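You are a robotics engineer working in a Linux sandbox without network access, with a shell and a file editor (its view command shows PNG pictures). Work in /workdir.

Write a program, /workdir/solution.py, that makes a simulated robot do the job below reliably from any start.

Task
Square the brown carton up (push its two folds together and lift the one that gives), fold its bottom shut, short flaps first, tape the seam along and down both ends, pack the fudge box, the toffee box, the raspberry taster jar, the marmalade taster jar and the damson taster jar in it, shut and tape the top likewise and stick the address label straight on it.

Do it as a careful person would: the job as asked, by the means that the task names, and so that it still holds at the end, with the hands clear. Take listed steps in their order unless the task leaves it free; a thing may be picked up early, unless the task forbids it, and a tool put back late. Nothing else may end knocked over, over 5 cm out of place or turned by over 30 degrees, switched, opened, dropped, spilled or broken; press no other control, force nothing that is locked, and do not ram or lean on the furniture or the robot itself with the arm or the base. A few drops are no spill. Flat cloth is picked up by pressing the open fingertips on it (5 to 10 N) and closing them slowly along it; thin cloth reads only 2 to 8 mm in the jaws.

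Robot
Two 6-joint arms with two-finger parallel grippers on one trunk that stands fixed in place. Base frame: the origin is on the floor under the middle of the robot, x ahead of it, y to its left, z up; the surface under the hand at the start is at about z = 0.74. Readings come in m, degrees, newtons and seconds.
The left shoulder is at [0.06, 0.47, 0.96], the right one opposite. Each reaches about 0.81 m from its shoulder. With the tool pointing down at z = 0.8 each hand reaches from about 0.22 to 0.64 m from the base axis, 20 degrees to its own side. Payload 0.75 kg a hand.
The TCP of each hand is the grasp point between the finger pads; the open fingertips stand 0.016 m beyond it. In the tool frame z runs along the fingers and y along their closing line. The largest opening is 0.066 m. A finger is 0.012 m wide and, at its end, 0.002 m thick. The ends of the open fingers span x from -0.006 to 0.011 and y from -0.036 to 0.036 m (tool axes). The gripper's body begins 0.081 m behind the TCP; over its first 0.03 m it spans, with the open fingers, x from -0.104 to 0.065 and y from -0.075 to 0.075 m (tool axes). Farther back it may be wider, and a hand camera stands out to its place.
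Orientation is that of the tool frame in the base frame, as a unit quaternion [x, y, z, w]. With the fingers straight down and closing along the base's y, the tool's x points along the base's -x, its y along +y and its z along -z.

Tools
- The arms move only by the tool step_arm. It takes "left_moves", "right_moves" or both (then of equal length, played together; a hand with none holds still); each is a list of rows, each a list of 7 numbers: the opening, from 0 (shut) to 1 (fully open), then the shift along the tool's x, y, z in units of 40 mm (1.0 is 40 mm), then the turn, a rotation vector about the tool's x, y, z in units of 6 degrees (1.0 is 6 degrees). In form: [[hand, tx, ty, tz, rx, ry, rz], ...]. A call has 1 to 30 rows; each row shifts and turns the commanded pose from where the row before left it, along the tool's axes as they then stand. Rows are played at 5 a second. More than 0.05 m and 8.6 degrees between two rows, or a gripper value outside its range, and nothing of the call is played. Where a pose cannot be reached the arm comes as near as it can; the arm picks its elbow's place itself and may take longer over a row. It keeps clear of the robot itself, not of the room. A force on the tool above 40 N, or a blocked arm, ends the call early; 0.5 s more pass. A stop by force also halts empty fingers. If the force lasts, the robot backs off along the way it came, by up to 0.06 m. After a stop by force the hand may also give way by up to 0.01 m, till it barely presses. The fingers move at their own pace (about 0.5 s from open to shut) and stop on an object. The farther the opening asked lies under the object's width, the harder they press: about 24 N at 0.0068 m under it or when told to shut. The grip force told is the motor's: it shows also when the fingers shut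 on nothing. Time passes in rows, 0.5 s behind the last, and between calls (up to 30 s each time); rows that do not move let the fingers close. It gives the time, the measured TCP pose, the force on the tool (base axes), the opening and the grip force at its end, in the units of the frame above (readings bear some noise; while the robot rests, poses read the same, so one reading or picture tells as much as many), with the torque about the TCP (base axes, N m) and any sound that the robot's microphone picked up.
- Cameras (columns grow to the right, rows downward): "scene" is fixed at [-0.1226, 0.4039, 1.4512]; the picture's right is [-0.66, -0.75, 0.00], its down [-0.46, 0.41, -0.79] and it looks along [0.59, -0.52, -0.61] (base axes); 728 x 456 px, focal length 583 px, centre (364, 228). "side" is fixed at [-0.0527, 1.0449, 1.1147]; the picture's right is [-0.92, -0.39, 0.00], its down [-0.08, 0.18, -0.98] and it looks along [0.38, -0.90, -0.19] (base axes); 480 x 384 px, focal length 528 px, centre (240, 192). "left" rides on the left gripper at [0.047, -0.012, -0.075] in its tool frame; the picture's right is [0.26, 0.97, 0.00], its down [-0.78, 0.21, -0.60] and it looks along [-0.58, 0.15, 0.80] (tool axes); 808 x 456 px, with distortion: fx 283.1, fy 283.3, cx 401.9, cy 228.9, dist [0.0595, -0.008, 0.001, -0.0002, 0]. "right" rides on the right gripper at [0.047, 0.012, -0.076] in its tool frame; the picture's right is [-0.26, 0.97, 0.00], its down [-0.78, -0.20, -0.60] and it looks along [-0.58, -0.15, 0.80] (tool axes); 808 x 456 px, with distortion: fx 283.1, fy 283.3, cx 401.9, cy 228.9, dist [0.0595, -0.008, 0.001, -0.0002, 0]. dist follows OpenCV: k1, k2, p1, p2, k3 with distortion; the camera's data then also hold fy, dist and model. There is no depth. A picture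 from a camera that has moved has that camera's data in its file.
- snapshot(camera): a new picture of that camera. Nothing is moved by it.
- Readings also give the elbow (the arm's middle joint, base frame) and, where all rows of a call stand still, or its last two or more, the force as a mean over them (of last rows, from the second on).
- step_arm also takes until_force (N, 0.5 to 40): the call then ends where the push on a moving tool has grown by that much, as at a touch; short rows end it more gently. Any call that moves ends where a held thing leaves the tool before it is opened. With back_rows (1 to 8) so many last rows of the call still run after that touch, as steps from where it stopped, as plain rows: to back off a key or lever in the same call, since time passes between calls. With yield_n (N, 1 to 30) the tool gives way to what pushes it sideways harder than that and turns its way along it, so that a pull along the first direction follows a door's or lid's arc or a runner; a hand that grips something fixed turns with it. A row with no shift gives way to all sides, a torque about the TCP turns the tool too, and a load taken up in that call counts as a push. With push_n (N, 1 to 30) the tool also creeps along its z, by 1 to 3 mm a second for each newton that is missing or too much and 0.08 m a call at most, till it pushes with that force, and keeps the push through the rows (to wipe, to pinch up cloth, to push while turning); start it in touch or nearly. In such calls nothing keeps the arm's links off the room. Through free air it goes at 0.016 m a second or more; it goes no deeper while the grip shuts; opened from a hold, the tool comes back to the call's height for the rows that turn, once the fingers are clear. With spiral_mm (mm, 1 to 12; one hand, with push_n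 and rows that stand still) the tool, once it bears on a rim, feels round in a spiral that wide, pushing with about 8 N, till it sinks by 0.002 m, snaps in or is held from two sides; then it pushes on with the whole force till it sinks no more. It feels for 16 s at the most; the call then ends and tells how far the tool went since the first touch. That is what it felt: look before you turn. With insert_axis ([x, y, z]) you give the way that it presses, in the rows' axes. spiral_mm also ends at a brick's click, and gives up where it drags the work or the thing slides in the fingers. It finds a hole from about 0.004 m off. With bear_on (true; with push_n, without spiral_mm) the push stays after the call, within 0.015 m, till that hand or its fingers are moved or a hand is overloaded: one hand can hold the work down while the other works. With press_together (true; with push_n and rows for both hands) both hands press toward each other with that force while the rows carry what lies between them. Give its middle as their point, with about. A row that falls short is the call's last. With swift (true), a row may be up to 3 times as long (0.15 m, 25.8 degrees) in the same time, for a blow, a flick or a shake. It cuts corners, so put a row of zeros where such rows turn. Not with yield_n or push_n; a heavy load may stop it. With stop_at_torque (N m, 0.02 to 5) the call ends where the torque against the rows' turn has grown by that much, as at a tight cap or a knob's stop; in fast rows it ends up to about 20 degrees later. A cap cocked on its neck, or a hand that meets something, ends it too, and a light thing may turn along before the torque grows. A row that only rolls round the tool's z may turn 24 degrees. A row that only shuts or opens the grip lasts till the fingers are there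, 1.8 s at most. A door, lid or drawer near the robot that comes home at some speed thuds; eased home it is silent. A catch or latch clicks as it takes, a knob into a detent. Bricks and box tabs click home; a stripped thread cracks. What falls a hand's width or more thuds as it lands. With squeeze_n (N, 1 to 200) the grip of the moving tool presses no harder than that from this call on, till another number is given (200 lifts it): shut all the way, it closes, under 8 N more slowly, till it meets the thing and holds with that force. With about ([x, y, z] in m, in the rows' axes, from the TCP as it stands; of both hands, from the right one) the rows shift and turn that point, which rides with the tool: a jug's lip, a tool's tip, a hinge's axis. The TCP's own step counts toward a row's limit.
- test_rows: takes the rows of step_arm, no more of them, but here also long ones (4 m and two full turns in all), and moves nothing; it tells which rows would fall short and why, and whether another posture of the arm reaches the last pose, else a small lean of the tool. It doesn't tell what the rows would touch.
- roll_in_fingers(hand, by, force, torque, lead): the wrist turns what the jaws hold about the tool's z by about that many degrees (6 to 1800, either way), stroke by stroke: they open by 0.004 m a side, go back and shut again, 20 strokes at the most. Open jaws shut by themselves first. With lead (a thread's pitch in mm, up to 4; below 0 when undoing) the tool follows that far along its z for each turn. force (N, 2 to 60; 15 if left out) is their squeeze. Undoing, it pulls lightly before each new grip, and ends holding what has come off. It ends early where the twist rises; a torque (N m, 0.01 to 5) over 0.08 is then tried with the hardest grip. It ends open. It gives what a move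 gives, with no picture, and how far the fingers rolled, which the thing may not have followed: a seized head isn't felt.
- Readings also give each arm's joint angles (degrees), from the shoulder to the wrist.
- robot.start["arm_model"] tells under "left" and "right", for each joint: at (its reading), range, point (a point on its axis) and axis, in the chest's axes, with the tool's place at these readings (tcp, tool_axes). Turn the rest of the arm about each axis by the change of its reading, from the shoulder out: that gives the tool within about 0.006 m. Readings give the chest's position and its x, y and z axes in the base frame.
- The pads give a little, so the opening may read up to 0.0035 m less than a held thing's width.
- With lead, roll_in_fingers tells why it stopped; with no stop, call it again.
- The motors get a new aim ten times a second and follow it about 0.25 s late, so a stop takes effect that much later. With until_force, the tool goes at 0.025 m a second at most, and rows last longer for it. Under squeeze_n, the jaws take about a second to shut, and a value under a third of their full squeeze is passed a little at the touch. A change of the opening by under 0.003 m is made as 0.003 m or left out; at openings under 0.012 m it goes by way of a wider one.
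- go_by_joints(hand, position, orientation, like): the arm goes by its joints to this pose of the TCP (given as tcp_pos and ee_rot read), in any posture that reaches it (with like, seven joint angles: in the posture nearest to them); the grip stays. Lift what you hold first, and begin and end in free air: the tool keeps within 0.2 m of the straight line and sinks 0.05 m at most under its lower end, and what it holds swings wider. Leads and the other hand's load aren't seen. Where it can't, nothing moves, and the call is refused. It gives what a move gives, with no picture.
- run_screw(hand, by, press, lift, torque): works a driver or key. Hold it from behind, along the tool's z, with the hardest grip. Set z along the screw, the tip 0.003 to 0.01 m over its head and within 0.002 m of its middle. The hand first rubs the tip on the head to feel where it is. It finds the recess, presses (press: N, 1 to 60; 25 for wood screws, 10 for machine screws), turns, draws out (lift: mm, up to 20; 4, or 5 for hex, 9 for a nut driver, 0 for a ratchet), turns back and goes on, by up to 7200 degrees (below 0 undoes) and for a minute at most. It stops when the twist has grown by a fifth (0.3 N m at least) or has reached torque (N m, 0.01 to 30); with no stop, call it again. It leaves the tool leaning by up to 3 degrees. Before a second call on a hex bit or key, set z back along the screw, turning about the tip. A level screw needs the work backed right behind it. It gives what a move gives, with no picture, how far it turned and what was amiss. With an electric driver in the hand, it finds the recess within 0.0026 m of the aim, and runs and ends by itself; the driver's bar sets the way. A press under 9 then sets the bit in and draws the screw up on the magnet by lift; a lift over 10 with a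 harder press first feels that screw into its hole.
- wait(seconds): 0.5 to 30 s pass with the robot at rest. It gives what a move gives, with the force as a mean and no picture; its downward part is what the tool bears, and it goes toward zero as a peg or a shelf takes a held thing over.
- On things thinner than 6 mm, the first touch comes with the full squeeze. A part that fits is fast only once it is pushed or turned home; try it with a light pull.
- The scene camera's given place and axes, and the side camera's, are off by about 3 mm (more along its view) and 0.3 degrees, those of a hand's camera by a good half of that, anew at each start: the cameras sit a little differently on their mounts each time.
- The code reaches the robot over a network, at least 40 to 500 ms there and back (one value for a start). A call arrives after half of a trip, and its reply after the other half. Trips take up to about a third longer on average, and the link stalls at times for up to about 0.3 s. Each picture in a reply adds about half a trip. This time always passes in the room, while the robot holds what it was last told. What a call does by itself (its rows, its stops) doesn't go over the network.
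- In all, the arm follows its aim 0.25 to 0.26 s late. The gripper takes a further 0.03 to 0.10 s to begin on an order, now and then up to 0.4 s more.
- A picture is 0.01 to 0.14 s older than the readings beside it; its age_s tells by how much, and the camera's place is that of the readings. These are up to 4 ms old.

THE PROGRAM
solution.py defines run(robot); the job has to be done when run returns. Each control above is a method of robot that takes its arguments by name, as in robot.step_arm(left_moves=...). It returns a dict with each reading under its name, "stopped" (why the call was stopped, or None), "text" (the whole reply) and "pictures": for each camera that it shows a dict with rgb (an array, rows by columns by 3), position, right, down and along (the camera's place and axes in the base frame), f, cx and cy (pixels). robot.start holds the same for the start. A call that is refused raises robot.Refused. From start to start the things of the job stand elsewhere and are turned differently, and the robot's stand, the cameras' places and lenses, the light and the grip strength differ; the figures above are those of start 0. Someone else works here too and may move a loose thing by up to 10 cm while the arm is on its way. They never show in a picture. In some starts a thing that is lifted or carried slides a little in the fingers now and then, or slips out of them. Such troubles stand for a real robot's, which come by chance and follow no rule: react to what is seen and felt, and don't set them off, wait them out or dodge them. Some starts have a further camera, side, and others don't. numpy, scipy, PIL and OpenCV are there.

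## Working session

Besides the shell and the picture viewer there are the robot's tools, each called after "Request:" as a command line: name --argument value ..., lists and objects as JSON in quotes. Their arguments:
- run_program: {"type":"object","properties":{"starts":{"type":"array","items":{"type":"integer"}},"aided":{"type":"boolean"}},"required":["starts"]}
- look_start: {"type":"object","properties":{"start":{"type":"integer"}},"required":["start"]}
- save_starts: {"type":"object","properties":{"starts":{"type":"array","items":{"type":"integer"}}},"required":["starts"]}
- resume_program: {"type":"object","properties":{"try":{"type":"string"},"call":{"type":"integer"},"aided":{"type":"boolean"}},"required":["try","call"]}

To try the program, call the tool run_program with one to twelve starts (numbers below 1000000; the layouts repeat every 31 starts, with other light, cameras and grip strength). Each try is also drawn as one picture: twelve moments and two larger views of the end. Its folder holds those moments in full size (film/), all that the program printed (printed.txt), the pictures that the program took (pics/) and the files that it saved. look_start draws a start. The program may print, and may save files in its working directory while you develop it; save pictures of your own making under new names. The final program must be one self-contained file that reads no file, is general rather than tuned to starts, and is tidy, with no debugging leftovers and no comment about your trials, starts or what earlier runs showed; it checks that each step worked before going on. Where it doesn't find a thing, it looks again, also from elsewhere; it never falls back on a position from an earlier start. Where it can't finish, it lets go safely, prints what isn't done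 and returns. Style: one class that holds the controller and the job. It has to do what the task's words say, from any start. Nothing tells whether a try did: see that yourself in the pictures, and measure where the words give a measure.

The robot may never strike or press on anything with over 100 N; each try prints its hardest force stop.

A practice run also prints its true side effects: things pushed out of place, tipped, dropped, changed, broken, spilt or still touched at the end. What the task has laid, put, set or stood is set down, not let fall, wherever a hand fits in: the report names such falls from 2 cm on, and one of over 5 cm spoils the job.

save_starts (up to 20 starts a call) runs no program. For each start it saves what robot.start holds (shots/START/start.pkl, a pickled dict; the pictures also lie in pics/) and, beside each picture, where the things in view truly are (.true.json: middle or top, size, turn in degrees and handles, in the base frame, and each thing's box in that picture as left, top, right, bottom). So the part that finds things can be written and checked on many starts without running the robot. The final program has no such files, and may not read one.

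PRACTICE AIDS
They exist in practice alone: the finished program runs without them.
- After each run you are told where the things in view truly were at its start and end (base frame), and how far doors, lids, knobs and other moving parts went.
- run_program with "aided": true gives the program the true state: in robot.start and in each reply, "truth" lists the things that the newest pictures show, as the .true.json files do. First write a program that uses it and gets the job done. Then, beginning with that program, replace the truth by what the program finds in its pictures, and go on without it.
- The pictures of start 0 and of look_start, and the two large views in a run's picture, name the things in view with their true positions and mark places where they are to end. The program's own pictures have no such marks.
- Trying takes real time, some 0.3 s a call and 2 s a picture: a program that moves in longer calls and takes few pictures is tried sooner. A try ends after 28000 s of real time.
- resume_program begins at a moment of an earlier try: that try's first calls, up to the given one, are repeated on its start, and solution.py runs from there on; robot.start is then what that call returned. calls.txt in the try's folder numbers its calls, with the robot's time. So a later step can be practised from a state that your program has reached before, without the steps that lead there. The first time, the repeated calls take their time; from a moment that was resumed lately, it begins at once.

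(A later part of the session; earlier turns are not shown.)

```bash
cd /workdir; cat dev/devtail.py dev/mock2.py dev/cal0.py dev/plan.py; cat dev/mont.py
```

```text
# ------------------------------------------------------------------ dev harness
import pickle, os, sys
sys.path.insert(0,'/workdir/dev')
np.set_printoptions(suppress=True,precision=4,linewidth=200)
class Count:
    def __init__(s,robot): s.lenient=0; s.log=[]; s.sounds=''; s.r=robot; s.n=0; s.start=robot.start; s.Refused=robot.Refused; s.truth={t['name']:t for t in robot.start.get('truth',[])}
    def __getattr__(s,name):
        f=getattr(s.r,name)
        def g(**kw):
            s.n+=1; r=f(**kw)
            if name=='snapshot': s.truth.update({t['name']:t for t in r.get('truth',[])}); s.fresh={t['name']:t for t in r.get('truth',[])}
            elif name=='step_arm':
                if hasattr(s,'job'): s.log.append({h:(s.job.command[h].copy(),r[h+'_joint angles'],r[h+'_wrist_force'],r[h+'_moment']) for h in HANDS})
                s.sounds+=r['text'].partition('heard:')[2].partition('\n')[0]+'.'
                ex=[l for l in r['text'].split('\n') if l and not l.startswith(('time','left_','right_','chest','left joints','right joints','heard: rip','heard: snap'))]
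                ex=[l for l in ex if not l.startswith('stops so far')]
                if ex: print('   !',s.n,r['time'],' '.join(ex)[:200])
            return r
        return g
def mm(v): return str(np.round(np.asarray(v)*1000).astype(int).tolist()).replace(' ','')
class Dev(Job):
    def __init__(s,robot,start=None,ck=None):
        super().__init__(Count(robot)); s.mock=type(robot).__name__=='Mock'; s.jlog=[]; s.robot.job=s
        if start is not None:
            from cal0 import CAL
            for h in HANDS: s.offset[h]=np.radians(CAL[start][h][0]); s.aim[h]=Aim(*s.pose(h),1.0)
        if ck:
            d=pickle.load(open(f'/workdir/runs/{ck}.ck','rb')); s.robot.n=d.pop('calls'); s.robot.truth=d.pop('truth')
            for k,v in d.items(): setattr(s,k,s.thaw(v))
            if s.mock: robot.set(s.command,s.aim); s.reading=robot.read()
    def freeze(s,v):
        if isinstance(v,tuple) and hasattr(v,'_fields'): return ('@',type(v).__name__,[s.freeze(x) for x in v])
        if isinstance(v,dict): return {k:s.freeze(x) for k,x in v.items()}
        if isinstance(v,list): return [s.freeze(x) for x in v]
        return v
    def thaw(s,v):
        if isinstance(v,tuple) and len(v)==3 and isinstance(v[0],str) and v[0]=='@': return globals()[v[1]](*[s.thaw(x) for x in v[2]])
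        if isinstance(v,dict): return {k:s.thaw(x) for k,x in v.items()}
        if isinstance(v,list): return [s.thaw(x) for x in v]
        return v
    def save(s,name):
        if s.mock: return
        d={k:s.freeze(v) for k,v in s.__dict__.items() if k not in('robot','mock','jlog')}; d['calls']=s.robot.n; d['truth']=s.robot.truth
        pickle.dump(d,open(name+'.ck','wb')); print('CK',name,'call',s.robot.n,'t',s.reading['time'])
    def snap(s,*cams):
        for c in cams: s.robot.snapshot(camera=c)
    def show(s,tag,*cams,hands=HANDS):
        o=str(tag)
        for h in hands: o+=f" {h[0]}{mm(s.point(h,s.contact[h]))} b{mm(s.behind(h))} F{mm(np.array(s.reading[h+'_wrist_force'])/1000)}"+(f" w{s.width(h)*1000:.1f}" if 0.002<s.width(h)<0.064 else '')
        T={}
        for c in cams: s.snap(c); T.update(s.robot.fresh)
        if T:
            o+=' |'
            for n,t in sorted(T.items()):
                if 'now' in t and 'carton' in n and abs(t['now'])>0.25 and 'back wall' not in n: o+=f" {'w' if 'wall' in n else ''.join(w[0] for w in n.split()[2:4])}={t['now']:.{int(abs(t['now'])<10 or 'wall' in n)}f}"
            for n in ('brown carton','red tape gun')[:1+getattr(s,'showgun',0)]:
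                c=T.get(n)
                if c: o+=f" {n.split()[-1][0]}{mm(c['centre'])} y{c['yaw']:.0f} t{c['tilt']}"
        print(o); s.jlog.append({h:(s.command[h],s.joints(h),s.offset[h],s.lag[h],s.aim[h].push,s.reading[h+'_wrist_force'],s.reading[h+'_moment']) for h in HANDS})
        if not s.mock: pickle.dump(s.robot.log,open('jlog.pkl','wb'))
        return s.robot.truth
    def true_carton(s,look=True):
        if look and not s.mock: s.snap('scene')
        t=s.robot.truth['brown carton inside']; yaw=(t['yaw']+90+90)%180-90
        s.rim=np.array([t['top'][0],t['top'][1],t['top'][2]+0.006]); s.yaw=yaw
        s.blocks['carton']=Block(s.rim-Z*DEPTH/2,turn(Z,yaw),np.array([0.08,0.11,0.127])); print('carton',mm(s.rim),yaw)

    def true_upright(s):
        if s.mock: return
        s.snap('scene'); t=s.robot.truth['brown carton inside']; s.yaw=(t['yaw']+90+90)%180-90; s.rim=np.array([t['top'][0],t['top'][1],0.843]); print('upright',mm(s.rim),s.yaw)
        s.blocks['carton']=Block(s.rim-Z*0.013,turn(Z,s.yaw),np.array([0.135,0.11,0.09]))
    def locate(s,name,hand=None):
        if hand and not s.mock: s.snap(hand)
        t=s.robot.truth[name]; s.blocks[name]=Block(np.array(t['centre']),turn(Z,t['yaw']),np.array(GOODS[name].size)/2)
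    def goods(s,*cams):
        s.snap(*cams); print('  goods',*[f"{n[:3]}{mm(turn(Z,s.yaw).T@(np.array(t['centre'])-s.rim))} y{t['yaw']:.0f} t{t['tilt']}" for n,t in s.robot.fresh.items() if n in GOODS and np.linalg.norm(np.array(t['centre'])-s.rim)<0.15])
    look={}
    def mark(s,tag):
        s.show(tag,*s.look.get(tag,('scene',)))
        if tag in s.keep: s.save(tag.replace(' ','_'))
    keep=()
    def note(s,place):
        s.gun_report(f'{place[0]*1000:.0f},{place[1]*1000:.0f}')
    def gun_state(s,tag='',look='right'):
        if s.mock: return
        if look: s.snap(look)
        t=s.robot.fresh.get('red tape gun')
        if not t: return print(tag,'gun not seen')
        p,R=s.pose('right'); G=R@s.gun_axes; c=np.array(t['centre']); v=G.T@(np.array(t['handles'][0])-c)
        print(f"{tag} GUN pivot {math.degrees(math.atan2(v[2],-v[0])):.0f} twist {math.degrees(math.atan2(-v[1],-v[0]))-10:.0f} centre {mm(G.T@(c-p)+HANDLE)} w{s.width('right')*1000:.1f} t{s.reading['time']}")
    def gun_true(s,cam='scene'):
        from scipy.optimize import least_squares
        s.snap(cam); t=s.robot.fresh.get('red tape gun'); p,R=s.pose('right'); G0=R@s.gun_axes
        if s.mock or not t: return s.point('right',s.contact['right']),G0
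        c=np.array(t['centre']); hv=np.array(t['handles'][0])-c
        def res(w):
            G=G0@exp(w); return np.r_[(G@[-0.0937,-0.0165,0]-hv)/0.0005,((math.degrees(math.atan2(G[1,0],G[0,0]))-t['yaw']+180)%360-180)/0.4*math.hypot(G[0,0],G[1,0]),(math.degrees(math.acos(G[2,2]))-t['tilt'])/0.4,w*3]
        G=G0@exp(least_squares(res,np.zeros(3)).x); return c+G@ROLLER,G
    def force(s,h,at):
        q=s.joints(h); _,_,pts,ax=linkage(h,q+s.offset[h]); Jv=np.cross(ax,at-pts); tau=(s.command[h]-q-s.trim[h])*STIFFNESS; w=1/(PLAY*STIFFNESS+0.03)
        return np.linalg.lstsq(Jv*w[:,None],tau*w,rcond=None)[0]
    def gun_report(s,tag,cam='scene'):
        snd=s.robot.sounds.upper().replace(' ',''); s.robot.sounds=''; r,G=s.gun_true(cam); Q=turn(Z,s.yaw); A=Q.T@G
        print(f"{tag} roller{mm(Q.T@(r-s.rim))} lean {math.degrees(math.atan2(A[1,0],-A[2,0])):.0f} axis{np.round(np.degrees(A[1:,2])).astype(int)} F{np.round(Q.T@s.force('right',r),1)} e{mm(Q.T@s.behind('right'))} w{s.width('right')*1000:.1f}{snd}")
        return r,G
    def seat(s,r):
        p,R=s.pose('right'); s.contact['right']=R.T@(r-p)
"""kinematic dry run of solution.py"""
import sys,os,pickle,runpy,glob,json,io,contextlib; sys.path.insert(0,'/workdir/dev')
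import numpy as np
G=runpy.run_path('/workdir/solution.py'); fw,inv,exp,HANDS=G['forward'],G['inverse'],G['exp'],G['HANDS']
class Mock:
    mock=True
    class Refused(Exception): pass
    def __init__(s,i):
        s.start=pickle.load(open(f'/workdir/shots/{i}/start.pkl','rb')); s.t=0; s.n=0
        s.T=[t for f in glob.glob(f'/workdir/shots/{i}/pics/*.true.json') for t in json.load(open(f))['things']]; s.start['truth']=s.T
        s.q={h:np.radians(np.delete(s.start[h+'_joint angles'],2)) for h in HANDS}; s.w={h:0.0659 for h in HANDS}
    def set(s,q,aim): s.q=dict(q); s.T=[]
    def read(s):
        r={'stopped':None,'text':'','time':round(s.t,1),'truth':s.T,'pictures':{}}
        for h in HANDS: r.update({h+'_wrist_force':[0,0,0],h+'_moment':[0,0,0],h+'_width':s.w[h],h+'_gripper_force':0,h+'_joint angles':list(np.insert(np.degrees(s.q[h]),2,0))})
        return r
    def step_arm(s,**kw):
        s.n+=1
        for h in HANDS:
            rows=kw.get(h+'_moves') or []; assert len(rows)<=30
            for row in rows:
                p,R=fw(h,s.q[h]); t=np.array(row[1:4])*0.04; w=np.radians(row[4:7])*6
                assert np.linalg.norm(t)<=0.05 and np.degrees(np.linalg.norm(w))<=8.6 and 0<=row[0]<=1,('row too long',row)
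                q=inv(h,p+R@t,R@exp(w))
                if G['leeway'](q)<-2: print('MOCK: limit',h,'call',s.n,None if q is None else np.degrees(q).round())
                elif np.abs(q-s.q[h]).max()>0.5: print('MOCK: jump',h,'call',s.n,np.degrees(q).round())
                if q is not None: s.q[h]=q
                s.w[h]=row[0]*0.0659
        s.t+=0.7+0.2*max(len(kw.get(h+'_moves') or []) for h in HANDS); return s.read()
    def wait(s,seconds): return s.read()
    def snapshot(s,camera): return {'pictures':{camera:s.start['pictures'].get(camera)},'truth':s.T,'text':'','stopped':None}
buf=io.StringIO(); os.chdir('/tmp'); m=Mock(int(sys.argv[1]) if len(sys.argv)>1 else 0)
try:
    with contextlib.redirect_stdout(buf): G['run'](m)
    print('mock ok',round(m.t),'s')
finally:
    print('\n'.join([l for l in buf.getvalue().split('\n') if l.startswith(('WARN','MOCK','DBG'))][:14]))
CAL={0:{'left':([0.36,0.11,0.09,0.45,-1.46,3.81],[-0.92,-0.2,3.76],[-0.14,-0.09,-0.26]),'right':([-1.72,-0.27,-0.11,3.26,1.93,0.1],[0.21,0.05,0.65],[-0.02,0.15,0.14])},
     1:{'left':([-0.4,-0.05,-0.52,0.4,-1.93,-1.46],[2.48,0.6,-2.16],[0.01,-0.18,-0.08]),'right':([0.57,-0.01,-0.24,-1.12,-3.54,1.69],[3.17,1.31,-3.87],[0.09,-0.19,0.08])}}
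"""dry planner: records aims, gives leeway / clearances per mark"""
exec(open('/workdir/dev/geo.py').read())
class Dry(Job):
    def __init__(s,rim,yaw):
        s.rim=np.array(rim,float); s.yaw=yaw; s.contact={h:Z*TIP for h in HANDS}; s.load={h:np.empty((0,3)) for h in HANDS}; s.blocks={}
        s.aim={h:Aim(np.array([0.3,0.35*SIDE[h],1.02]),frame(-Z,x=-X),1.0) for h in HANDS}; s.rec=[]; s.marks=[]
    def pose(s,h): return s.aim[h][:2]
    def width(s,h): return 0.02
    def follow(s,paths,**o):
        n=max(map(len,paths.values()))
        for k in range(n):
            for h,p in paths.items(): a=p[min(k,len(p)-1)]; s.aim[h]=a._replace(grip=s.aim[h].grip if a.grip is None else a.grip)
            s.rec.append(dict(s.aim))
    def travel(s,**aims): s.follow({h:[a] for h,a in aims.items()})
    def settle(s,*h,**k): pass
    def mark(s,tag): s.marks.append((tag,s.rec)); s.rec=[]
    def lee(s): return {t:[round(min(leeway(inverse(h,*a[h][:2])) for a in r[::2]+r[-1:])) for h in HANDS] for t,r in s.marks if r}
    def full(s,blocks={},step=3):
        for t,r in s.marks:
            if not r: continue
            M=[margins(a,blocks,loads={h:l for h,l in s.load.items() if len(l)}) for a in r[::step]+r[-1:]]
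            print(f'{t:12}',' '.join(f"{h[0]}: lee {min(m[0][h][0] for m in M):.0f} clr %.0f %s"%min(m[0][h][1:] for m in M) for h in HANDS),'hh %.0f'%min(m[1] for m in M))
Dry.behind=lambda s,h: np.zeros(3)
Dry.solve=lambda s,h,a: (lambda q: np.zeros(6)+0.5 if q is None else q)(inverse(h,a.p,a.R))
import sys,glob
from PIL import Image, ImageDraw
# usage: mont.py out cols width files...   (hand pictures are turned upright)
out,cols,w=sys.argv[1],int(sys.argv[2]),int(sys.argv[3]); fs=sys.argv[4:]
ims=[]
for f in fs:
    a=Image.open(f).convert('RGB')
    if f.endswith('_left.png') or f.endswith('_right.png'): a=a.rotate(180)
    a=a.resize((w,round(a.height*w/a.width)),Image.LANCZOS)
    ImageDraw.Draw(a).text((4,4),'/'.join(f.split('/')[-3:]),fill='yellow'); ims.append(a)
h=max(a.height for a in ims); rows=-(-len(ims)//cols)
W=Image.new('RGB',(cols*w,rows*h))
for j,a in enumerate(ims): W.paste(a,((j%cols)*w,(j//cols)*h))
W.save(out)
```

```bash
cd /workdir; cat src/e_carton.py src/f_shut.py src/g_tape.py
```

```text
    # ---------------------------------------------------------------- the carton

    def edge_aim(self, hand, y, z, push=(0, 0, 0)):
        """Shut fingers leaning so that one edge of their tips leads toward the carton, that edge at y, z."""
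        if hand == 'left':
            R, edge = frame([0, -sin(45), -cos(45)], x=-X), np.array([0.003, -0.002, TIP])
        else:
            R, edge = frame([0, sin(38), -cos(38)], x=-Y), np.array([-0.004, 0, TIP])
        return Aim(np.array([self.work[0], y, z]) - R @ edge, R, 0.0, push)

    def fold_aims(self, hinge, opened, force):
        """Both hands on the folds of the carton, opened by so many degrees; `hinge` is the edge it stands on."""
        right, left = min(opened, 84), max(0, opened - 84)
        near = np.array([0, hinge + LENGTH * cos(left), TABLE + BOARD + LENGTH * sin(left)])
        far = np.array([0, hinge - WIDTH * cos(right), TABLE + BOARD + WIDTH * sin(right)])
        push = unit(near - far) * force
        return self.edge_aim('left', *near[1:], -push), self.edge_aim('right', *far[1:], push)

    def bend(self, hinge, first, last, force):
        aims = [self.fold_aims(hinge, a, force(a)) for a in np.linspace(first, last, 2 + int(abs(last - first) / 5))]
        return self.move(0.07, left=[a for a, _ in aims], right=[b for _, b in aims])

    def clamp_aims(self, centre, yaw, pitch, leans=(0, 0), apart=0.0, force=0.0):
        """Open fingertips on both short walls; at pitch 0 they are level and the hand cameras face down."""
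        aims, along = {}, turn(Z, yaw) @ Y
        for h, lean in zip(HANDS, leans):
            s = SIDE[h]
            R = turn(Z, yaw) @ turn(Y, pitch) @ turn(X, s * lean) @ frame(-s * Y, x=-Z)
            tips = centre + s * along * (LENGTH / 2 + BOARD + apart + 0.007 * abs(sin(lean)))
            aims[h] = Aim(tips - R @ [0.003, 0, TIP], R, 1.0, -s * along * force)
        return aims

    def on_carton(self, along, across, up):
        """A point given from the middle of the carton's rim: along the seam, across it and up."""
        return self.rim + turn(Z, self.yaw) @ [across, along, up]

    def tool(self, tilt_across, tilt_along, heading):
        """Tool axes in the carton's frame: pointing down, turned by the heading, then leant toward +x and +y."""
        lean = np.radians([-tilt_along, tilt_across, 0])
        return turn(Z, self.yaw) @ exp(lean) @ turn(Z, heading) @ frame(-Z, x=-X)

    def on_flap(self, flap, angle, radius, aside=0.0):
        """A point on the outer face of a flap that is folded in by the angle, and the face's normal."""
        out, half, sunk = FLAPS[flap]
        along, normal = Z * cos(angle) - out * sin(angle), out * cos(angle) + Z * sin(angle)
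        point = out * half - Z * sunk + along * radius + normal * BOARD + np.abs(np.cross(Z, out)) * aside
        return self.rim + turn(Z, self.yaw) @ point, turn(Z, self.yaw) @ normal

    def push_aim(self, flap, angle, radius, aside, R, grip, force=0.0):
        """The foremost corner of the fingertips on a flap, with their middle at that radius."""
        point, normal = self.on_flap(flap, angle, radius, aside)
        corners = np.array([[x, y * (grip * SPAN / 2 + 0.002), 0] for x in (-0.007, 0.007) for y in (-1, 1)]) @ R.T
        return Aim(point - R @ [0.003, 0, TIP] - normal * (corners @ normal).min(), R, grip, -force * normal)

    def pull_aim(self, flap, angle, radius, aside, R, force=0.0):
        """Open fingers astride a flap, the tip of the outer one on it."""
        point, normal = self.on_flap(flap, angle, radius, aside)
        outer = np.sign(R[:, 1] @ turn(Z, self.yaw) @ FLAPS[flap][0])
        return Aim(point - R @ [0.003, outer * SPAN / 2, TIP], R, 1.0, -force * normal)

    def pinch_aim(self, flap, angle, radius, aside, R, grip, push=(0, 0, 0)):
        """Fingers on both faces of a flap and turned with it; R is for the upright flap."""
        point, normal = self.on_flap(flap, angle, radius, aside)
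        R = turn(np.cross(turn(Z, self.yaw) @ FLAPS[flap][0], Z), angle) @ R
        return Aim(point - normal * BOARD / 2 - R @ [0.003, 0, TIP], R, grip, push)

    def sweep(self, speed, poses, **more):
        """Both hands through a list of aims for the two."""
        return self.move(speed, **{h: [pose[h] for pose in poses] for h in HANDS}, **more)

    def finger_aim(self, hand, point, push=(0, 0, 0), grip=0.0):
        """Fingertips at a point, the tool leaning toward its shoulder no more than the reach needs."""
        out = unit((point - shoulder(hand)) * [1, 1, 0])
        frames = [frame(out * sin(tilt) - Z * cos(tilt), x=-out - Z) for tilt in range(0, 55, 3)]
        aims = [Aim(point - R @ [0.003, 0, TIP], R, grip, push) for R in frames]
        return max(aims, key=lambda a: min(leeway(inverse(hand, a.p, a.R)), 12) - a.R[2, 2])

    def slide_flat(self, centre, yaw, goal):
        """Draws the flat carton to the goal, square to the robot, under a fingertip of each hand."""
        def spots(t, height, force):
            middle, along = centre + (goal - centre) * t, turn(Z, yaw * (1 - t)) @ Y
            return {h: self.finger_aim(h, middle + along * SIDE[h] * 0.13 + Z * height, -Z * force) for h in HANDS}
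        self.travel(**spots(0, 0.05, 0))
        self.move(0.08, **spots(0, 0.008, 0))
        self.move(hold=1, **spots(0, 0.008, 7))
        self.move(0.08, hold=1, **spots(1, 0.008, 7))
        self.move(**spots(1, 0.008, 0))
        self.move(**spots(1, 0.06, 0))


    def shut_short_flaps(self):
        """Both are bent well past level; then the right hand's open fingers hold the two down."""
        def both(angle, force=0.0):
            lean = np.interp(angle, [0, 90, 135], [35, 32, 19])
            return {h: self.push_aim(h, angle, 0.046, 0, self.tool(-5, SIDE[h] * lean, 0), 0.0, force) for h in HANDS}
        self.travel(**both(-25))
        self.move(0.08, **both(-12))
        self.settle(*HANDS)
        self.mark('at short flaps')
        self.sweep(0.05, [both(0), *[both(angle, 5) for angle in range(15, 91, 15)]])
        self.mark('short')
        self.sweep(0.05, [both(angle, 5) for angle in (105, 120, 133)], hold=2)
        self.mark('short2')
        self.sweep(0.08, [both(110, 2), both(85), both(60)])
        self.mark('short3')
        R = self.tool(10, -10, 0)
        hold = Aim(self.on_carton(0.007, 0.01, -0.018) - R @ [0.003, 0, TIP], R, 1.0)
        self.move(left=shifted(self.aim['left'], self.way(0.07, 0, 0.03)), right=shifted(hold, Z * 0.05))
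        self.settle('right')
        self.move(0.05, right=[hold._replace(push=-Z * 2), hold._replace(push=-Z * 6)])
        self.mark('handed over')

    def shut_near_flap(self, crease, lean):
        """The left hand breaks the crease with a pinch; the right one takes over and presses the flap down."""
        aside = self.way(0.06, 0, 0.015)

        def pinch(angle, grip, force=0):
            return self.pinch_aim('near', angle, 0.054, 0.07, self.tool(0, lean, 90), grip, -Z * force)

        def push(angle, force=0):
            return self.push_aim('near', angle, 0.06, -0.012, self.tool(-22, -32, -42), 0.0, force)
        self.travel(left=shifted(pinch(0, 0.8), aside))
        self.move(0.08, left=pinch(0, 0.8))
        self.settle('left')
        self.grip('left', 0)
        self.mark('pinched')
        self.move(0.05, left=[pinch(a, 0, 4) for a in np.linspace(0, crease, 7)[1:]])
        self.mark('creased')
        right = self.aim['right']._replace(push=(0, 0, 0))
        self.move(0.1, right=[shifted(right, Z * 0.02), shifted(right, Z * 0.1), shifted(push(crease - 6), Z * 0.06), push(crease - 12)])
        self.move(0.05, right=push(crease, 5), left=pinch(crease, 0))
        self.mark('taken over')
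        self.grip('left', 0.2)
        self.move(0.1, left=shifted(pinch(crease, 0.2), aside))
        self.move(0.05, right=[push(55, 7), push(75, 7), push(90, 16)])
        self.mark('near shut')

    def shut_far_flap(self):
        """The left hand draws the last flap in and ends astride the seam."""
        def pull(angle, radius, force=0, down=0):
            aim = self.pull_aim('far', angle, radius, 0.06, self.tool(max(0, -angle) * 0.4, self.P3, -90), force)
            return aim._replace(push=aim.push - Z * down)
        self.travel(left=shifted(pull(-18, 0.056), Z * 0.05))
        self.move(0.08, left=pull(-15, 0.056))
        self.mark('at far')
        self.move(0.05, left=[pull(0, 0.056), pull(15, 0.054, 6, 4), pull(45, 0.05, 7, 3), pull(70, 0.047, 8), pull(90, 0.042, 12)])
        self.move(0.08, left=self.aim['left']._replace(push=-Z * 16),
                  right=shifted(self.aim['right'], self.way(-0.04, -0.04, 0.07), push=(0, 0, 0)))
        self.mark('shut')

    P1, P2, P3 = (0, 50, -90), (0, 70, 90), 25

    def way(self, along, across, up):
        return turn(Z, self.yaw) @ [across, along, up]

    def mark(self, tag):
        pass

    # ---------------------------------------------------------------- taping

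    def hold_gun(self, twist=0.0):
        """Notes how the gun lies in the right hand; it twists about the edge of the fingertips."""
        seat = frame([sin(GUN_TILT + 4), 0, -cos(GUN_TILT + 4)], x=X).T
        points = (np.vstack([ROLLER, GUN]) - HANDLE) @ seat.T
        points = (points - Z * TIP / 2) @ turn(X, twist).T + Z * TIP / 2
        self.gun_axes, self.contact['right'], self.load['right'] = turn(X, twist) @ seat, points[0], points[1:]

    def over_gun(self, up, grip):
        """The hand above the gun's place. It tilts as it rises, or its wrist would come straight."""
        home = self.gun_home
        return Aim(home.p + Z * up, turn(np.cross(Z, home.p - shoulder('right')), -up * 130) @ home.R, grip)

    def take_gun(self, centre, yaw):
        grasps = [Aim(centre + turn(Z, yaw) @ HANDLE, turn(Z, yaw + askew) @ frame([sin(GUN_TILT), 0, -cos(GUN_TILT)], x=X), 0.9)
                  for askew in (0, -3, 3, -6, -9, 6)]
        self.gun_home = grasp = max(grasps, key=lambda a: min(6, leeway(inverse('right', a.p, a.R))))
        self.travel(right=self.over_gun(0.07, 0.9))
        self.move(0.08, right=grasp)
        self.settle('right')
        self.grip('right', 0)
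        self.blocks.pop('gun', None)
        self.hold_gun()
        self.gun_width = self.width('right')
        self.move(0.08, right=self.over_gun(0.08, 0.0))
        self.mark('gun taken')

    def gun_aim(self, along, up, lean):
        """The roller's middle over the seam; a positive lean points the nose along it."""
        R = turn(Z, self.yaw) @ turn(X, lean) @ np.column_stack([-Z, -Y, -X]) @ self.gun_axes.T
        return Aim(self.on_carton(along, 0, up) - R @ self.contact['right'], R, 0.0)

    def heard(self):
        return self.reading['text'].partition('heard:')[2].partition('\n')[0]

    def dab(self, places, normal, force, sense):
        """Presses the roller on place after place (along, up, lean); rolled under load, the gun would slip.

        It still twists a little, the way that `sense` tells, and prises the jaws apart by as much."""
        press, sunk = force * (normal - Z * 0.3 * (1 + normal[2])), 0.0
        for place in places:
            for _ in range(3):
                aim = shifted(self.gun_aim(*place), normal * sunk, push=press / 12)
                self.move(0.05, hold=2, right=[aim, aim, aim._replace(push=press)])
                self.note(place)
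                meant = aim.p + aim.R @ self.contact['right']
                self.hold_gun(sense * 6.5 * max(0.0, (self.width('right') - self.gun_width) * 1000 - 0.1) ** 0.72)
                astray = self.point('right', self.contact['right']) - meant
                sunk = np.clip(sunk + astray @ normal, -0.015, 0.01)
                self.move(right=aim)
                if abs(astray @ normal) < 0.004 and abs(astray[2]) < 0.009:
                    break
        self.move(0.05, right=shifted(self.aim['right'], -normal * 0.006, push=(0, 0, 0)))

    def note(self, *a):
        pass

    def tape_seam(self):
        end, along = LENGTH / 2 + 0.014, self.way(1, 0, 0)
        self.travel(right=self.gun_aim(-end - 0.04, -0.045, 56))
        self.move(0.05, right=self.gun_aim(-end - 0.01, -0.05, 56))
        self.settle('right')
        self.dab([(-end, up, 57) for up in np.linspace(-0.05, -0.006, 5)], along, 6, 1)
        self.mark('first end')
        self.move(0.05, right=[self.gun_aim(*place) for place in (
            (-end - 0.004, 0.018, 40), (-0.1, 0.022, 15), (-0.099, 0.02, -10))])
        self.settle('right')
        self.dab([(a, 0.011, -10) for a in np.linspace(-0.099, -0.055, 5)], -Z, 9, 1)
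        self.mark('begun')
        left, beside = self.aim['left']._replace(push=(0, 0, 0)), self.push_aim('far', 90, 0.02, 0.03, self.tool(32, 10, 0), 0.0)
        self.move(left=[left, shifted(left, self.way(0.03, 0, 0.04)), shifted(left, self.way(0.03, 0.08, 0.04)),
                        shifted(beside, Z * 0.04), beside, beside._replace(push=-Z * 10)])
        self.dab([(a, 0.011, -10) for a in np.linspace(-0.043, 0.097, 13)], -Z, 9, 1)
        self.mark('top')
        self.move(0.05, right=[self.gun_aim(*place) for place in (
            (0.11, 0.02, -25), (end + 0.01, 0.014, -48), (end + 0.008, -0.004, -68))])
        self.settle('right')
        self.dab([(end, up, -69 - up * 150) for up in np.linspace(-0.004, -0.048, 5)], -along, 6, -1)
        self.mark('last end')
        self.move(0.08, right=[self.gun_aim(*place) for place in ((end + 0.02, -0.02, -50), (end + 0.035, 0.04, -15), (0.1, 0.08, 0))])
        self.hold_gun()
        left = self.aim['left']._replace(push=(0, 0, 0))
        self.move(left=[left, shifted(left, self.way(0, 0.02, 0.06))])

    def return_gun(self):
        """Lays the gun down where it was; its nose touches first, and it turns level in the fingers."""
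        home = self.gun_home._replace(grip=0.0)
        self.travel(right=self.over_gun(0.08, 0.0))
        self.move(0.08, right=self.over_gun(0.03, 0.0))
        self.settle('right')
        self.move(0.03, right=home, hold=2)
        self.mark('gun down')
        self.grip('right', 0.8)
        self.contact['right'], self.load['right'] = Z * TIP, np.empty((0, 3))
        self.move(0.08, right=self.over_gun(0.08, 0.9))
```

```bash
cd /workdir; cat src/h_turn.py src/i_pack.py; cat dev/label_exp.py; cat /tmp/y.py
```

```text
    # ---------------------------------------------------------------- turning over and packing

    def square_on(self):
        """Turns the standing carton on the spot until its short walls face the hands."""
        wall, steep = self.rim - Z * 0.06, (56, 50)
        self.travel(**self.clamp_aims(wall + Z * 0.03, self.yaw, 0, steep, 0.04))
        self.move(0.08, **self.clamp_aims(wall, self.yaw, 0, steep, 0.012))
        self.sweep(0.08, [self.clamp_aims(wall, yaw, 0, steep, force=3) for yaw in (self.yaw, *np.linspace(self.yaw, 0, 6))], hold=1)
        self.sweep(0.08, [self.clamp_aims(wall, 0, 0, steep), self.clamp_aims(wall + Z * 0.02, 0, 0, steep, 0.04)])
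        self.yaw = 0.0
        self.mark('square on')

    def turn_over(self):
        """Clamps the taped carton by its short walls, rolls it in the air and sets it down for packing."""
        wall, yaw, high = self.rim - Z * 0.068, self.yaw, 0.905
        aloft, down = np.r_[PACKING, high], np.r_[PACKING, TABLE + 0.071]
        self.travel(**self.clamp_aims(wall + Z * 0.02, yaw, 180, (-8, -8), 0.04))
        self.move(0.08, **self.clamp_aims(wall, yaw, 180, (-8, -8), 0.012))
        self.settle(*HANDS)
        self.sweep(0.04, [self.clamp_aims(wall, yaw, 180, (-8, -8), force=force) for force in (0, 11)], hold=1)
        self.mark('clamped')
        self.sweep(0.08, [self.clamp_aims(wall + Z * 0.03, yaw, 180, (-4, -4), force=11), self.clamp_aims(aloft, 0, 180, force=11)])
        self.mark('aloft')
        self.sweep(0.08, [self.clamp_aims(aloft, 0, pitch, force=11) for pitch in (135, 90, 45, 0)])
        self.mark('rolled')
        self.move(0.08, **self.clamp_aims(down + Z * 0.015, 0, 0, (6, 6), force=11))
        self.settle(*HANDS)
        self.move(0.03, hold=1, **self.clamp_aims(down, 0, 0, (8, 8), force=11))
        self.mark('down')
        self.sweep(0.05, [self.clamp_aims(down, 0, 0, (8, 8)), self.clamp_aims(down + Z * 0.02, 0, 0, (15, 15), 0.035)])
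        self.rim, self.yaw = np.r_[PACKING, TABLE + 0.002 + DEPTH], 0.0
        self.mark('upright')

    def astride(self, angle, inner, force=0.0):
        """A hand astride each long flap; the pad of its inner finger bends it out, or that of the outer one in."""
        aims = {}
        for h, flap in (('left', 'far'), ('right', 'near')):
            R, out = self.tool(0, SIDE[h] * self.P4, -SIDE[h] * 90), turn(Z, self.yaw) @ FLAPS[flap][0]
            on_edge = angle > 0 if inner else angle < 0
            point, normal = self.on_flap(flap, angle, FLAP if on_edge else 0.06, SIDE[h] * self.P5)
            point = point - normal * BOARD * inner + R[:, 2] * (FLAP - 0.06) * on_edge
            side = np.sign(R[:, 1] @ out) * (-1 if inner else 1)
            aims[h] = Aim(point - R @ [0.003, side * 0.6 * SPAN / 2, TIP], R, 0.6, normal * force * (1 if inner else -1))
        return aims

    P4, P5 = 33, 0.018

    def flare(self):
        """Folds both long flaps out of the hands' way."""
        self.travel(**{h: shifted(a, Z * 0.05) for h, a in self.astride(13, True).items()})
        self.move(0.08, **self.astride(13, True))
        self.settle(*HANDS)
        self.mark('astride')
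        self.sweep(0.05, [self.astride(0, True), *[self.astride(a, True, 5) for a in np.linspace(-15, -45, 3)]])
        self.mark('half')
        self.sweep(0.05, [self.astride(a, True, 5) for a in np.linspace(-60, -85, 3)], hold=3)
        self.mark('out')
        self.sweep(0.08, [self.astride(-65, True), self.astride(-35, True)])
        self.move(**{h: shifted(self.aim[h], Z * 0.05) for h in HANDS})
        self.mark('flared')

    def unflare(self):
        self.travel(**{h: shifted(a, Z * 0.05) for h, a in self.astride(-62, False).items()})
        self.move(0.08, **{h: shifted(a, (a.p - self.rim) * [0.08, 0.08, 0]) for h, a in self.astride(-50, False).items()})
        self.mark('outside')
        self.sweep(0.05, [self.astride(-45, False), *[self.astride(a, False, 4) for a in np.linspace(-30, 24, 5)]], hold=2)
        self.mark('in')
        self.sweep(0.08, [self.astride(15, False), self.long_flaps(0.6)])
        self.mark('unflared')

    def long_flaps(self, grip):
        return {h: self.pinch_aim(flap, 0, 0.055, SIDE[h] * self.P5, self.tool(0, SIDE[h] * self.P4, -SIDE[h] * 90), grip)
                for h, flap in (('left', 'far'), ('right', 'near'))}

    def shift_carton(self):
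        """With a hand astride each long flap, draws the carton to where the gun reaches its seam."""
        start, first, poses = self.rim, self.yaw, []
        self.settle(*HANDS)
        self.move(hold=3, **self.long_flaps(0.0))
        self.mark('gripped')
        for t in np.linspace(0, 1, 7):
            self.rim, self.yaw = start + np.r_[TAPING - start[:2], 0] * t, first + (TAPING_YAW - first) * t
            poses.append(self.long_flaps(0.0))
        self.sweep(0.08, [{h: shifted(a, Z * 0.003) for h, a in pose.items()} for pose in poses] + poses[-1:])
        self.settle(*HANDS)
        self.move(hold=2, **self.long_flaps(0.6))
        self.move(**{h: shifted(self.aim[h], Z * 0.05) for h in HANDS})
        self.mark('shifted')

    @staticmethod
    def upright_aim(point, heading, tilt, grip):
        """Fingertips at a point with the jaws level; the tool leans toward its camera by the tilt."""
        R = turn(Z, heading) @ frame(-Z, x=-X) @ turn(Y, -tilt)
        return Aim(point - R @ [0.003, 0, TIP], R, grip)

    @staticmethod
    def reachable(hand, aim):
        """The aim, leant toward the hand's shoulder as far as the reach needs."""
        axis = np.cross(Z, aim.p - shoulder(hand))
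        aims = (aim._replace(R=turn(axis, -tilt) @ aim.R) for tilt in range(0, 40, 2))
        return next((a for a in aims if leeway(inverse(hand, a.p, a.R)) >= 4), aim)

    def above(self, hand, aim, *heights):
        return {hand: [self.reachable(hand, shifted(aim, Z * up)) for up in heights]}

    def ease(self, hand, aim, ignore=()):
        """How comfortably a hand takes an aim and leaves it upward; below zero it cannot."""
        qs = [inverse(hand, aim.p + Z * up, aim.R) for up in (0, 0.04, 0.08)]
        if min(map(leeway, qs)) < 2:
            return -1.0
        room = min(self.clearance(hand, q, aim.grip, ('table', *ignore)) for q in qs)
        return min(min(map(leeway, qs)) / 20, (room - 0.002) / 0.015, 1.0)

    def grasp_aim(self, hand, name, tilts):
        thing, size = self.blocks[name], GOODS[name].size
        yaw = math.degrees(math.atan2(thing.R[1, 0], thing.R[0, 0]))
        headings = range(-180, 180, 15) if size[0] == size[1] else (yaw, yaw + 180)
        point = np.r_[thing.centre[:2], TABLE + size[2] - HOLD]
        options = [(self.upright_aim(point, heading, tilt, 1.0), tilt) for tilt in tilts for heading in headings]
        now = self.aim[hand].R
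        return max(((self.ease(hand, aim, [name]) - 0.01 * np.linalg.norm(log(now.T @ aim.R)), aim, tilt)
                    for aim, tilt in options), key=lambda option: option[0])

    def pick(self, hand, name, tilt):
        _, aim, _ = self.grasp_aim(hand, name, [tilt])
        self.travel(**{hand: shifted(aim, Z * 0.07)})
        self.locate(name, hand)
        _, aim, _ = self.grasp_aim(hand, name, [tilt])
        self.move(0.1, **{hand: [shifted(aim, Z * 0.06), shifted(aim, Z * 0.025)]})
        self.settle(hand, within=0.003)
        self.move(0.06, **{hand: aim})
        self.settle(hand, within=0.002)
        self.follow({hand: [aim._replace(grip=0.0)] * 6}, squeeze_n=GOODS[name].squeeze)
        if abs(self.width(hand) - GOODS[name].size[1]) > 0.006:
            raise Mishap(f'the {name} is not in the fingers')
        thing = self.blocks.pop(name)
        self.load[hand] = (shell(*np.outer(thing.half, [-1, 1])) @ thing.R.T + thing.centre - aim.p) @ aim.R
        self.move(0.1, **{hand: shifted(self.aim[hand], Z * 0.07)})
        self.mark('picked')

    def put(self, hand, aim, approach):
        """Sets down what the hand holds, by way of the aims given, and goes back the same way."""
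        self.travel(**{hand: approach[0]})
        self.settle(hand, within=0.003)
        self.move(0.08, **{hand: [*approach[1:], shifted(aim, Z * 0.012)]})
        self.settle(hand, within=0.002)
        self.move(0.04, hold=1, **{hand: aim})
        self.mark('set')
        opening = min(1.0, self.width(hand) / SPAN + 0.17)
        self.grip(hand, opening, squeeze_n=200)
        self.load[hand] = np.empty((0, 3))
        self.move(0.1, **{hand: [a._replace(grip=opening) for a in (shifted(aim, -aim.R[:, 2] * 0.02), *approach[::-1])]})

    def pack(self, name, hand, along, across, tilt, lean):
        """The hand goes in midway between the short flaps; it leans to bring a box to the end."""
        for _ in range(4):
            try:
                self.pick(hand, name, tilt)
                break
            except Mishap as mishap:
                print(mishap)
                self.load[hand] = np.empty((0, 3))
                self.grip(hand, 1.0, squeeze_n=200)
                self.move(**{hand: shifted(self.aim[hand], Z * 0.04)})
                self.locate(name, hand)
        _, width, height = GOODS[name].size
        middle = self.upright_aim(self.on_carton(0, across, -0.035), self.yaw, tilt, 0.0)
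        R = turn(self.way(0, 1, 0), lean) @ middle.R
        tips = self.on_carton(along, across, FLOOR + (height - HOLD) * cos(lean) + width / 2 * abs(sin(lean)))
        self.put(hand, Aim(tips - R @ [0.003, 0, TIP], R, 0.0), self.above(hand, middle, 0.14, 0.09, 0.04, 0)[hand])
        self.mark('packed')
def run(robot):
    j=Dev(robot,ck='060_start0/lifted'); j.blocks['carton']=Block(j.rim-Z*0.05,turn(Z,j.yaw),np.array([0.08,0.11,0.052]))
    c=0.036; t=30; d=0.017
    def held(along,up,grip=0.0,back=0):
        R=turn(Z,j.yaw)@frame([0,-cos(t),-sin(t)],x=X); return Aim(j.on_carton(along,c,0.002+up)-R@[0.003,0,TIP+d+back],R,grip)
    def arc(a): return held(-0.057+0.076*cos(a),0.076*sin(a)+0.001)
    def press(along,up,f=0,grip=0.7):
        R=j.tool(0,-15,90); return Aim(j.on_carton(along,c,0.002+up)-R@[0.003,0,TIP],R,grip,-Z*f)
    def rep(tag,*cams):
        j.show(tag,*cams,hands=HANDS); L=j.robot.truth['address label']; print('   label',mm(turn(Z,j.yaw).T@(np.array(L['centre'])-j.rim)),{k:v for k,v in L.items() if k not in('box','name','centre','size')},j.robot.sounds.replace('.','')); j.robot.sounds=''
    j.travel(right=view_aim(j,'right',[0.78,-0.3,0.84],0.27,[1,0.0,-0.7])); j.snap('right')
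    j.travel(right=view_aim(j,'right',j.on_carton(0,c,0.0),0.24,j.way(0.3,1,-0.7)))
    j.move(left=shifted(j.aim['left'],Z*0.04)); j.travel(left=shifted(arc(47),Z*0.03)); j.settle('left'); rep('over','right')
    j.move(0.04,left=arc(47)); rep('47','right')
    j.move(0.04,left=[arc(35),arc(24)]); rep('24','right')
    j.move(0.04,left=[arc(12),arc(0)]); j.settle('left'); rep('0','right'); j.save('laid')
    j.travel(right=press(-0.038,0.04)); j.move(0.05,hold=2,right=[press(-0.038,0),press(-0.038,0,8)]); rep('p3','scene')
    j.move(0.05,hold=2,right=[press(-0.038,0),press(-0.038,0.015),press(-0.005,0.015),press(-0.005,0),press(-0.005,0,8)]); rep('p2','scene')
    j.move(hold=2,left=held(0.019,0.001,0.25)); rep('open','scene','left')
    j.move(0.03,left=shifted(j.aim['left'],j.way(0.02,0,0))); rep('back1','scene','left')
    j.move(0.03,left=shifted(j.aim['left'],j.way(0.04,0,0.005))); rep('back2','scene','left')
    j.move(0.05,hold=2,right=[press(-0.005,0),press(-0.005,0.03),press(0.04,0.03),press(0.04,0),press(0.04,0,8)]); rep('p1','scene','left')
    j.move(0.08,right=[press(0.04,0),press(0.04,0.08)]); j.robot.wait(seconds=5); rep('end','scene','left','right')
def carry(j,h,n,a,b):
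    A=j.finger_aim(h,np.array([*a,0.752]),grip=1.0); B=j.finger_aim(h,np.array([*b,0.752]),grip=None)
    j.travel(**{h:shifted(A,Z*0.06)}); j.snap(h); a=j.robot.truth[n+' taster jar']['centre'][:2]; A=j.finger_aim(h,np.array([*a,0.752]),grip=1.0); j.move(**{h:shifted(A,Z*0.06)}); j.move(0.08,**{h:A}); j.grip(h,0.4)
    j.move(**{h:shifted(A,Z*0.07,grip=None)}); j.move(**{h:shifted(B,Z*0.07)}); j.move(0.06,hold=1,**{h:B}); j.grip(h,1); j.move(**{h:shifted(B,Z*0.07)})
def run(robot):
    j=Dev(robot,0); j.work=np.array([0.37,0.0,TABLE])
    carry(j,'left','damson',(0.345,0.172),(0.30,0.44)); carry(j,'left','raspberry',(0.332,0.106),(0.37,0.44)); carry(j,'left','marmalade',(0.483,0.091),(0.44,0.44))
    j.slide_flat(np.array([0.42,-0.14,TABLE]),0,np.array([0.37,-0.07,TABLE]))
    c=j.show('slid','scene')['brown carton']['centre']; j.save('flat')
    hinge=c[1]-0.105
    if j.mock: hinge=-0.1
    a,b=j.fold_aims(hinge,2,0); a,b=shifted(a,Y*0.012-Z*0.001),shifted(b,-Y*0.012)
    j.travel(left=shifted(a,Z*0.04),right=shifted(b,Z*0.04)); j.move(0.05,left=a,right=b); j.show('down')
    j.move(0.03,left=shifted(a,-Y*0.014),right=shifted(b,Y*0.014)); j.show('touch')
    a,b=j.fold_aims(hinge,2,17); j.move(left=a,right=b,hold=1); j.show('push','scene')
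    F=lambda t:np.interp(t,[2,15,50,90],[17,15,10,7])
    for s,e in ((2,12),(12,84),(84,132)):
        j.bend(hinge,s,e,F); j.show(e,'scene')
    j.save('bent')
    j.bend(hinge,132,90,lambda t:np.interp(t,[90,132],[2,6])); j.show('back','scene')
    a,b=j.fold_aims(hinge,80,0); j.move(0.05,left=shifted(a,Y*0.02+Z*0.004),right=shifted(b,-Y*0.02)); j.show('free','scene'); j.save('tube')
    c=np.array([0.377,-0.001,0.818]); j.blocks['carton']=Block(c,np.eye(3),np.array([0.127,0.115,0.08]))
    j.move(left=shifted(j.aim['left'],Y*0.04+Z*0.03),right=shifted(j.aim['right'],-Y*0.04))
    j.travel(**j.clamp_aims(c,0,25,0.035)); j.move(0.05,**j.clamp_aims(c,0,25,0.0)); j.move(hold=1,**j.clamp_aims(c,0,25,0,8)); j.show('clamp','scene')
    up=np.array([0.37,0,0.915]); A=[j.clamp_aims(up,0,0,0,8)]+[j.clamp_aims(up,p,0,0,8) for p in (30,60,90)]
    j.move(0.08,**A[0]); j.show('up','scene')
    j.move(0.1,**{h:[a[h] for a in A[1:]] for h in HANDS}); j.show('turned','scene')
    c=np.array([0.37,0,TABLE+FLAP+DEPTH/2]); j.move(0.05,hold=1,**j.clamp_aims(c,90,0,0,8)); j.show('down','scene')
    j.move(**j.clamp_aims(c,90,0,0,0)); j.move(0.05,**j.clamp_aims(c,90,0,0.04,0)); T=j.show('free','scene','side'); j.save('stood')
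    j.blocks['carton']=Block(c,np.eye(3),np.array([0.08,0.11,0.127]))
    rim=TABLE+FLAP+DEPTH
    def fa(h,a,r=0.05,lean=None):
        s=SIDE[h]; lean=np.interp(a,[0,90,130],[50,25,0]); R=frame([0,-s*sin(lean),-cos(lean)],x=-X)
        p=np.array([0.37,s*(LENGTH/2-r*sin(a)+0.005*cos(a)),rim-0.004+r*cos(a)+0.005*sin(a)])
        return Aim(p-R@[0.003,0,TIP],R,0.0)
    j.travel(**{h:fa(h,-25) for h in HANDS})
    for a0,a1 in ((-25,45),(45,90),(90,105)):
        j.move(0.05,**{h:[fa(h,a) for a in np.linspace(a0,a1,5)[1:]] for h in HANDS}); j.show(a1,'scene')
    j.save('short')
    j.move(0.05,**{h:[fa(h,a) for a in (90,70,50,30,10)] for h in HANDS}); j.show('rel','scene','side')
```

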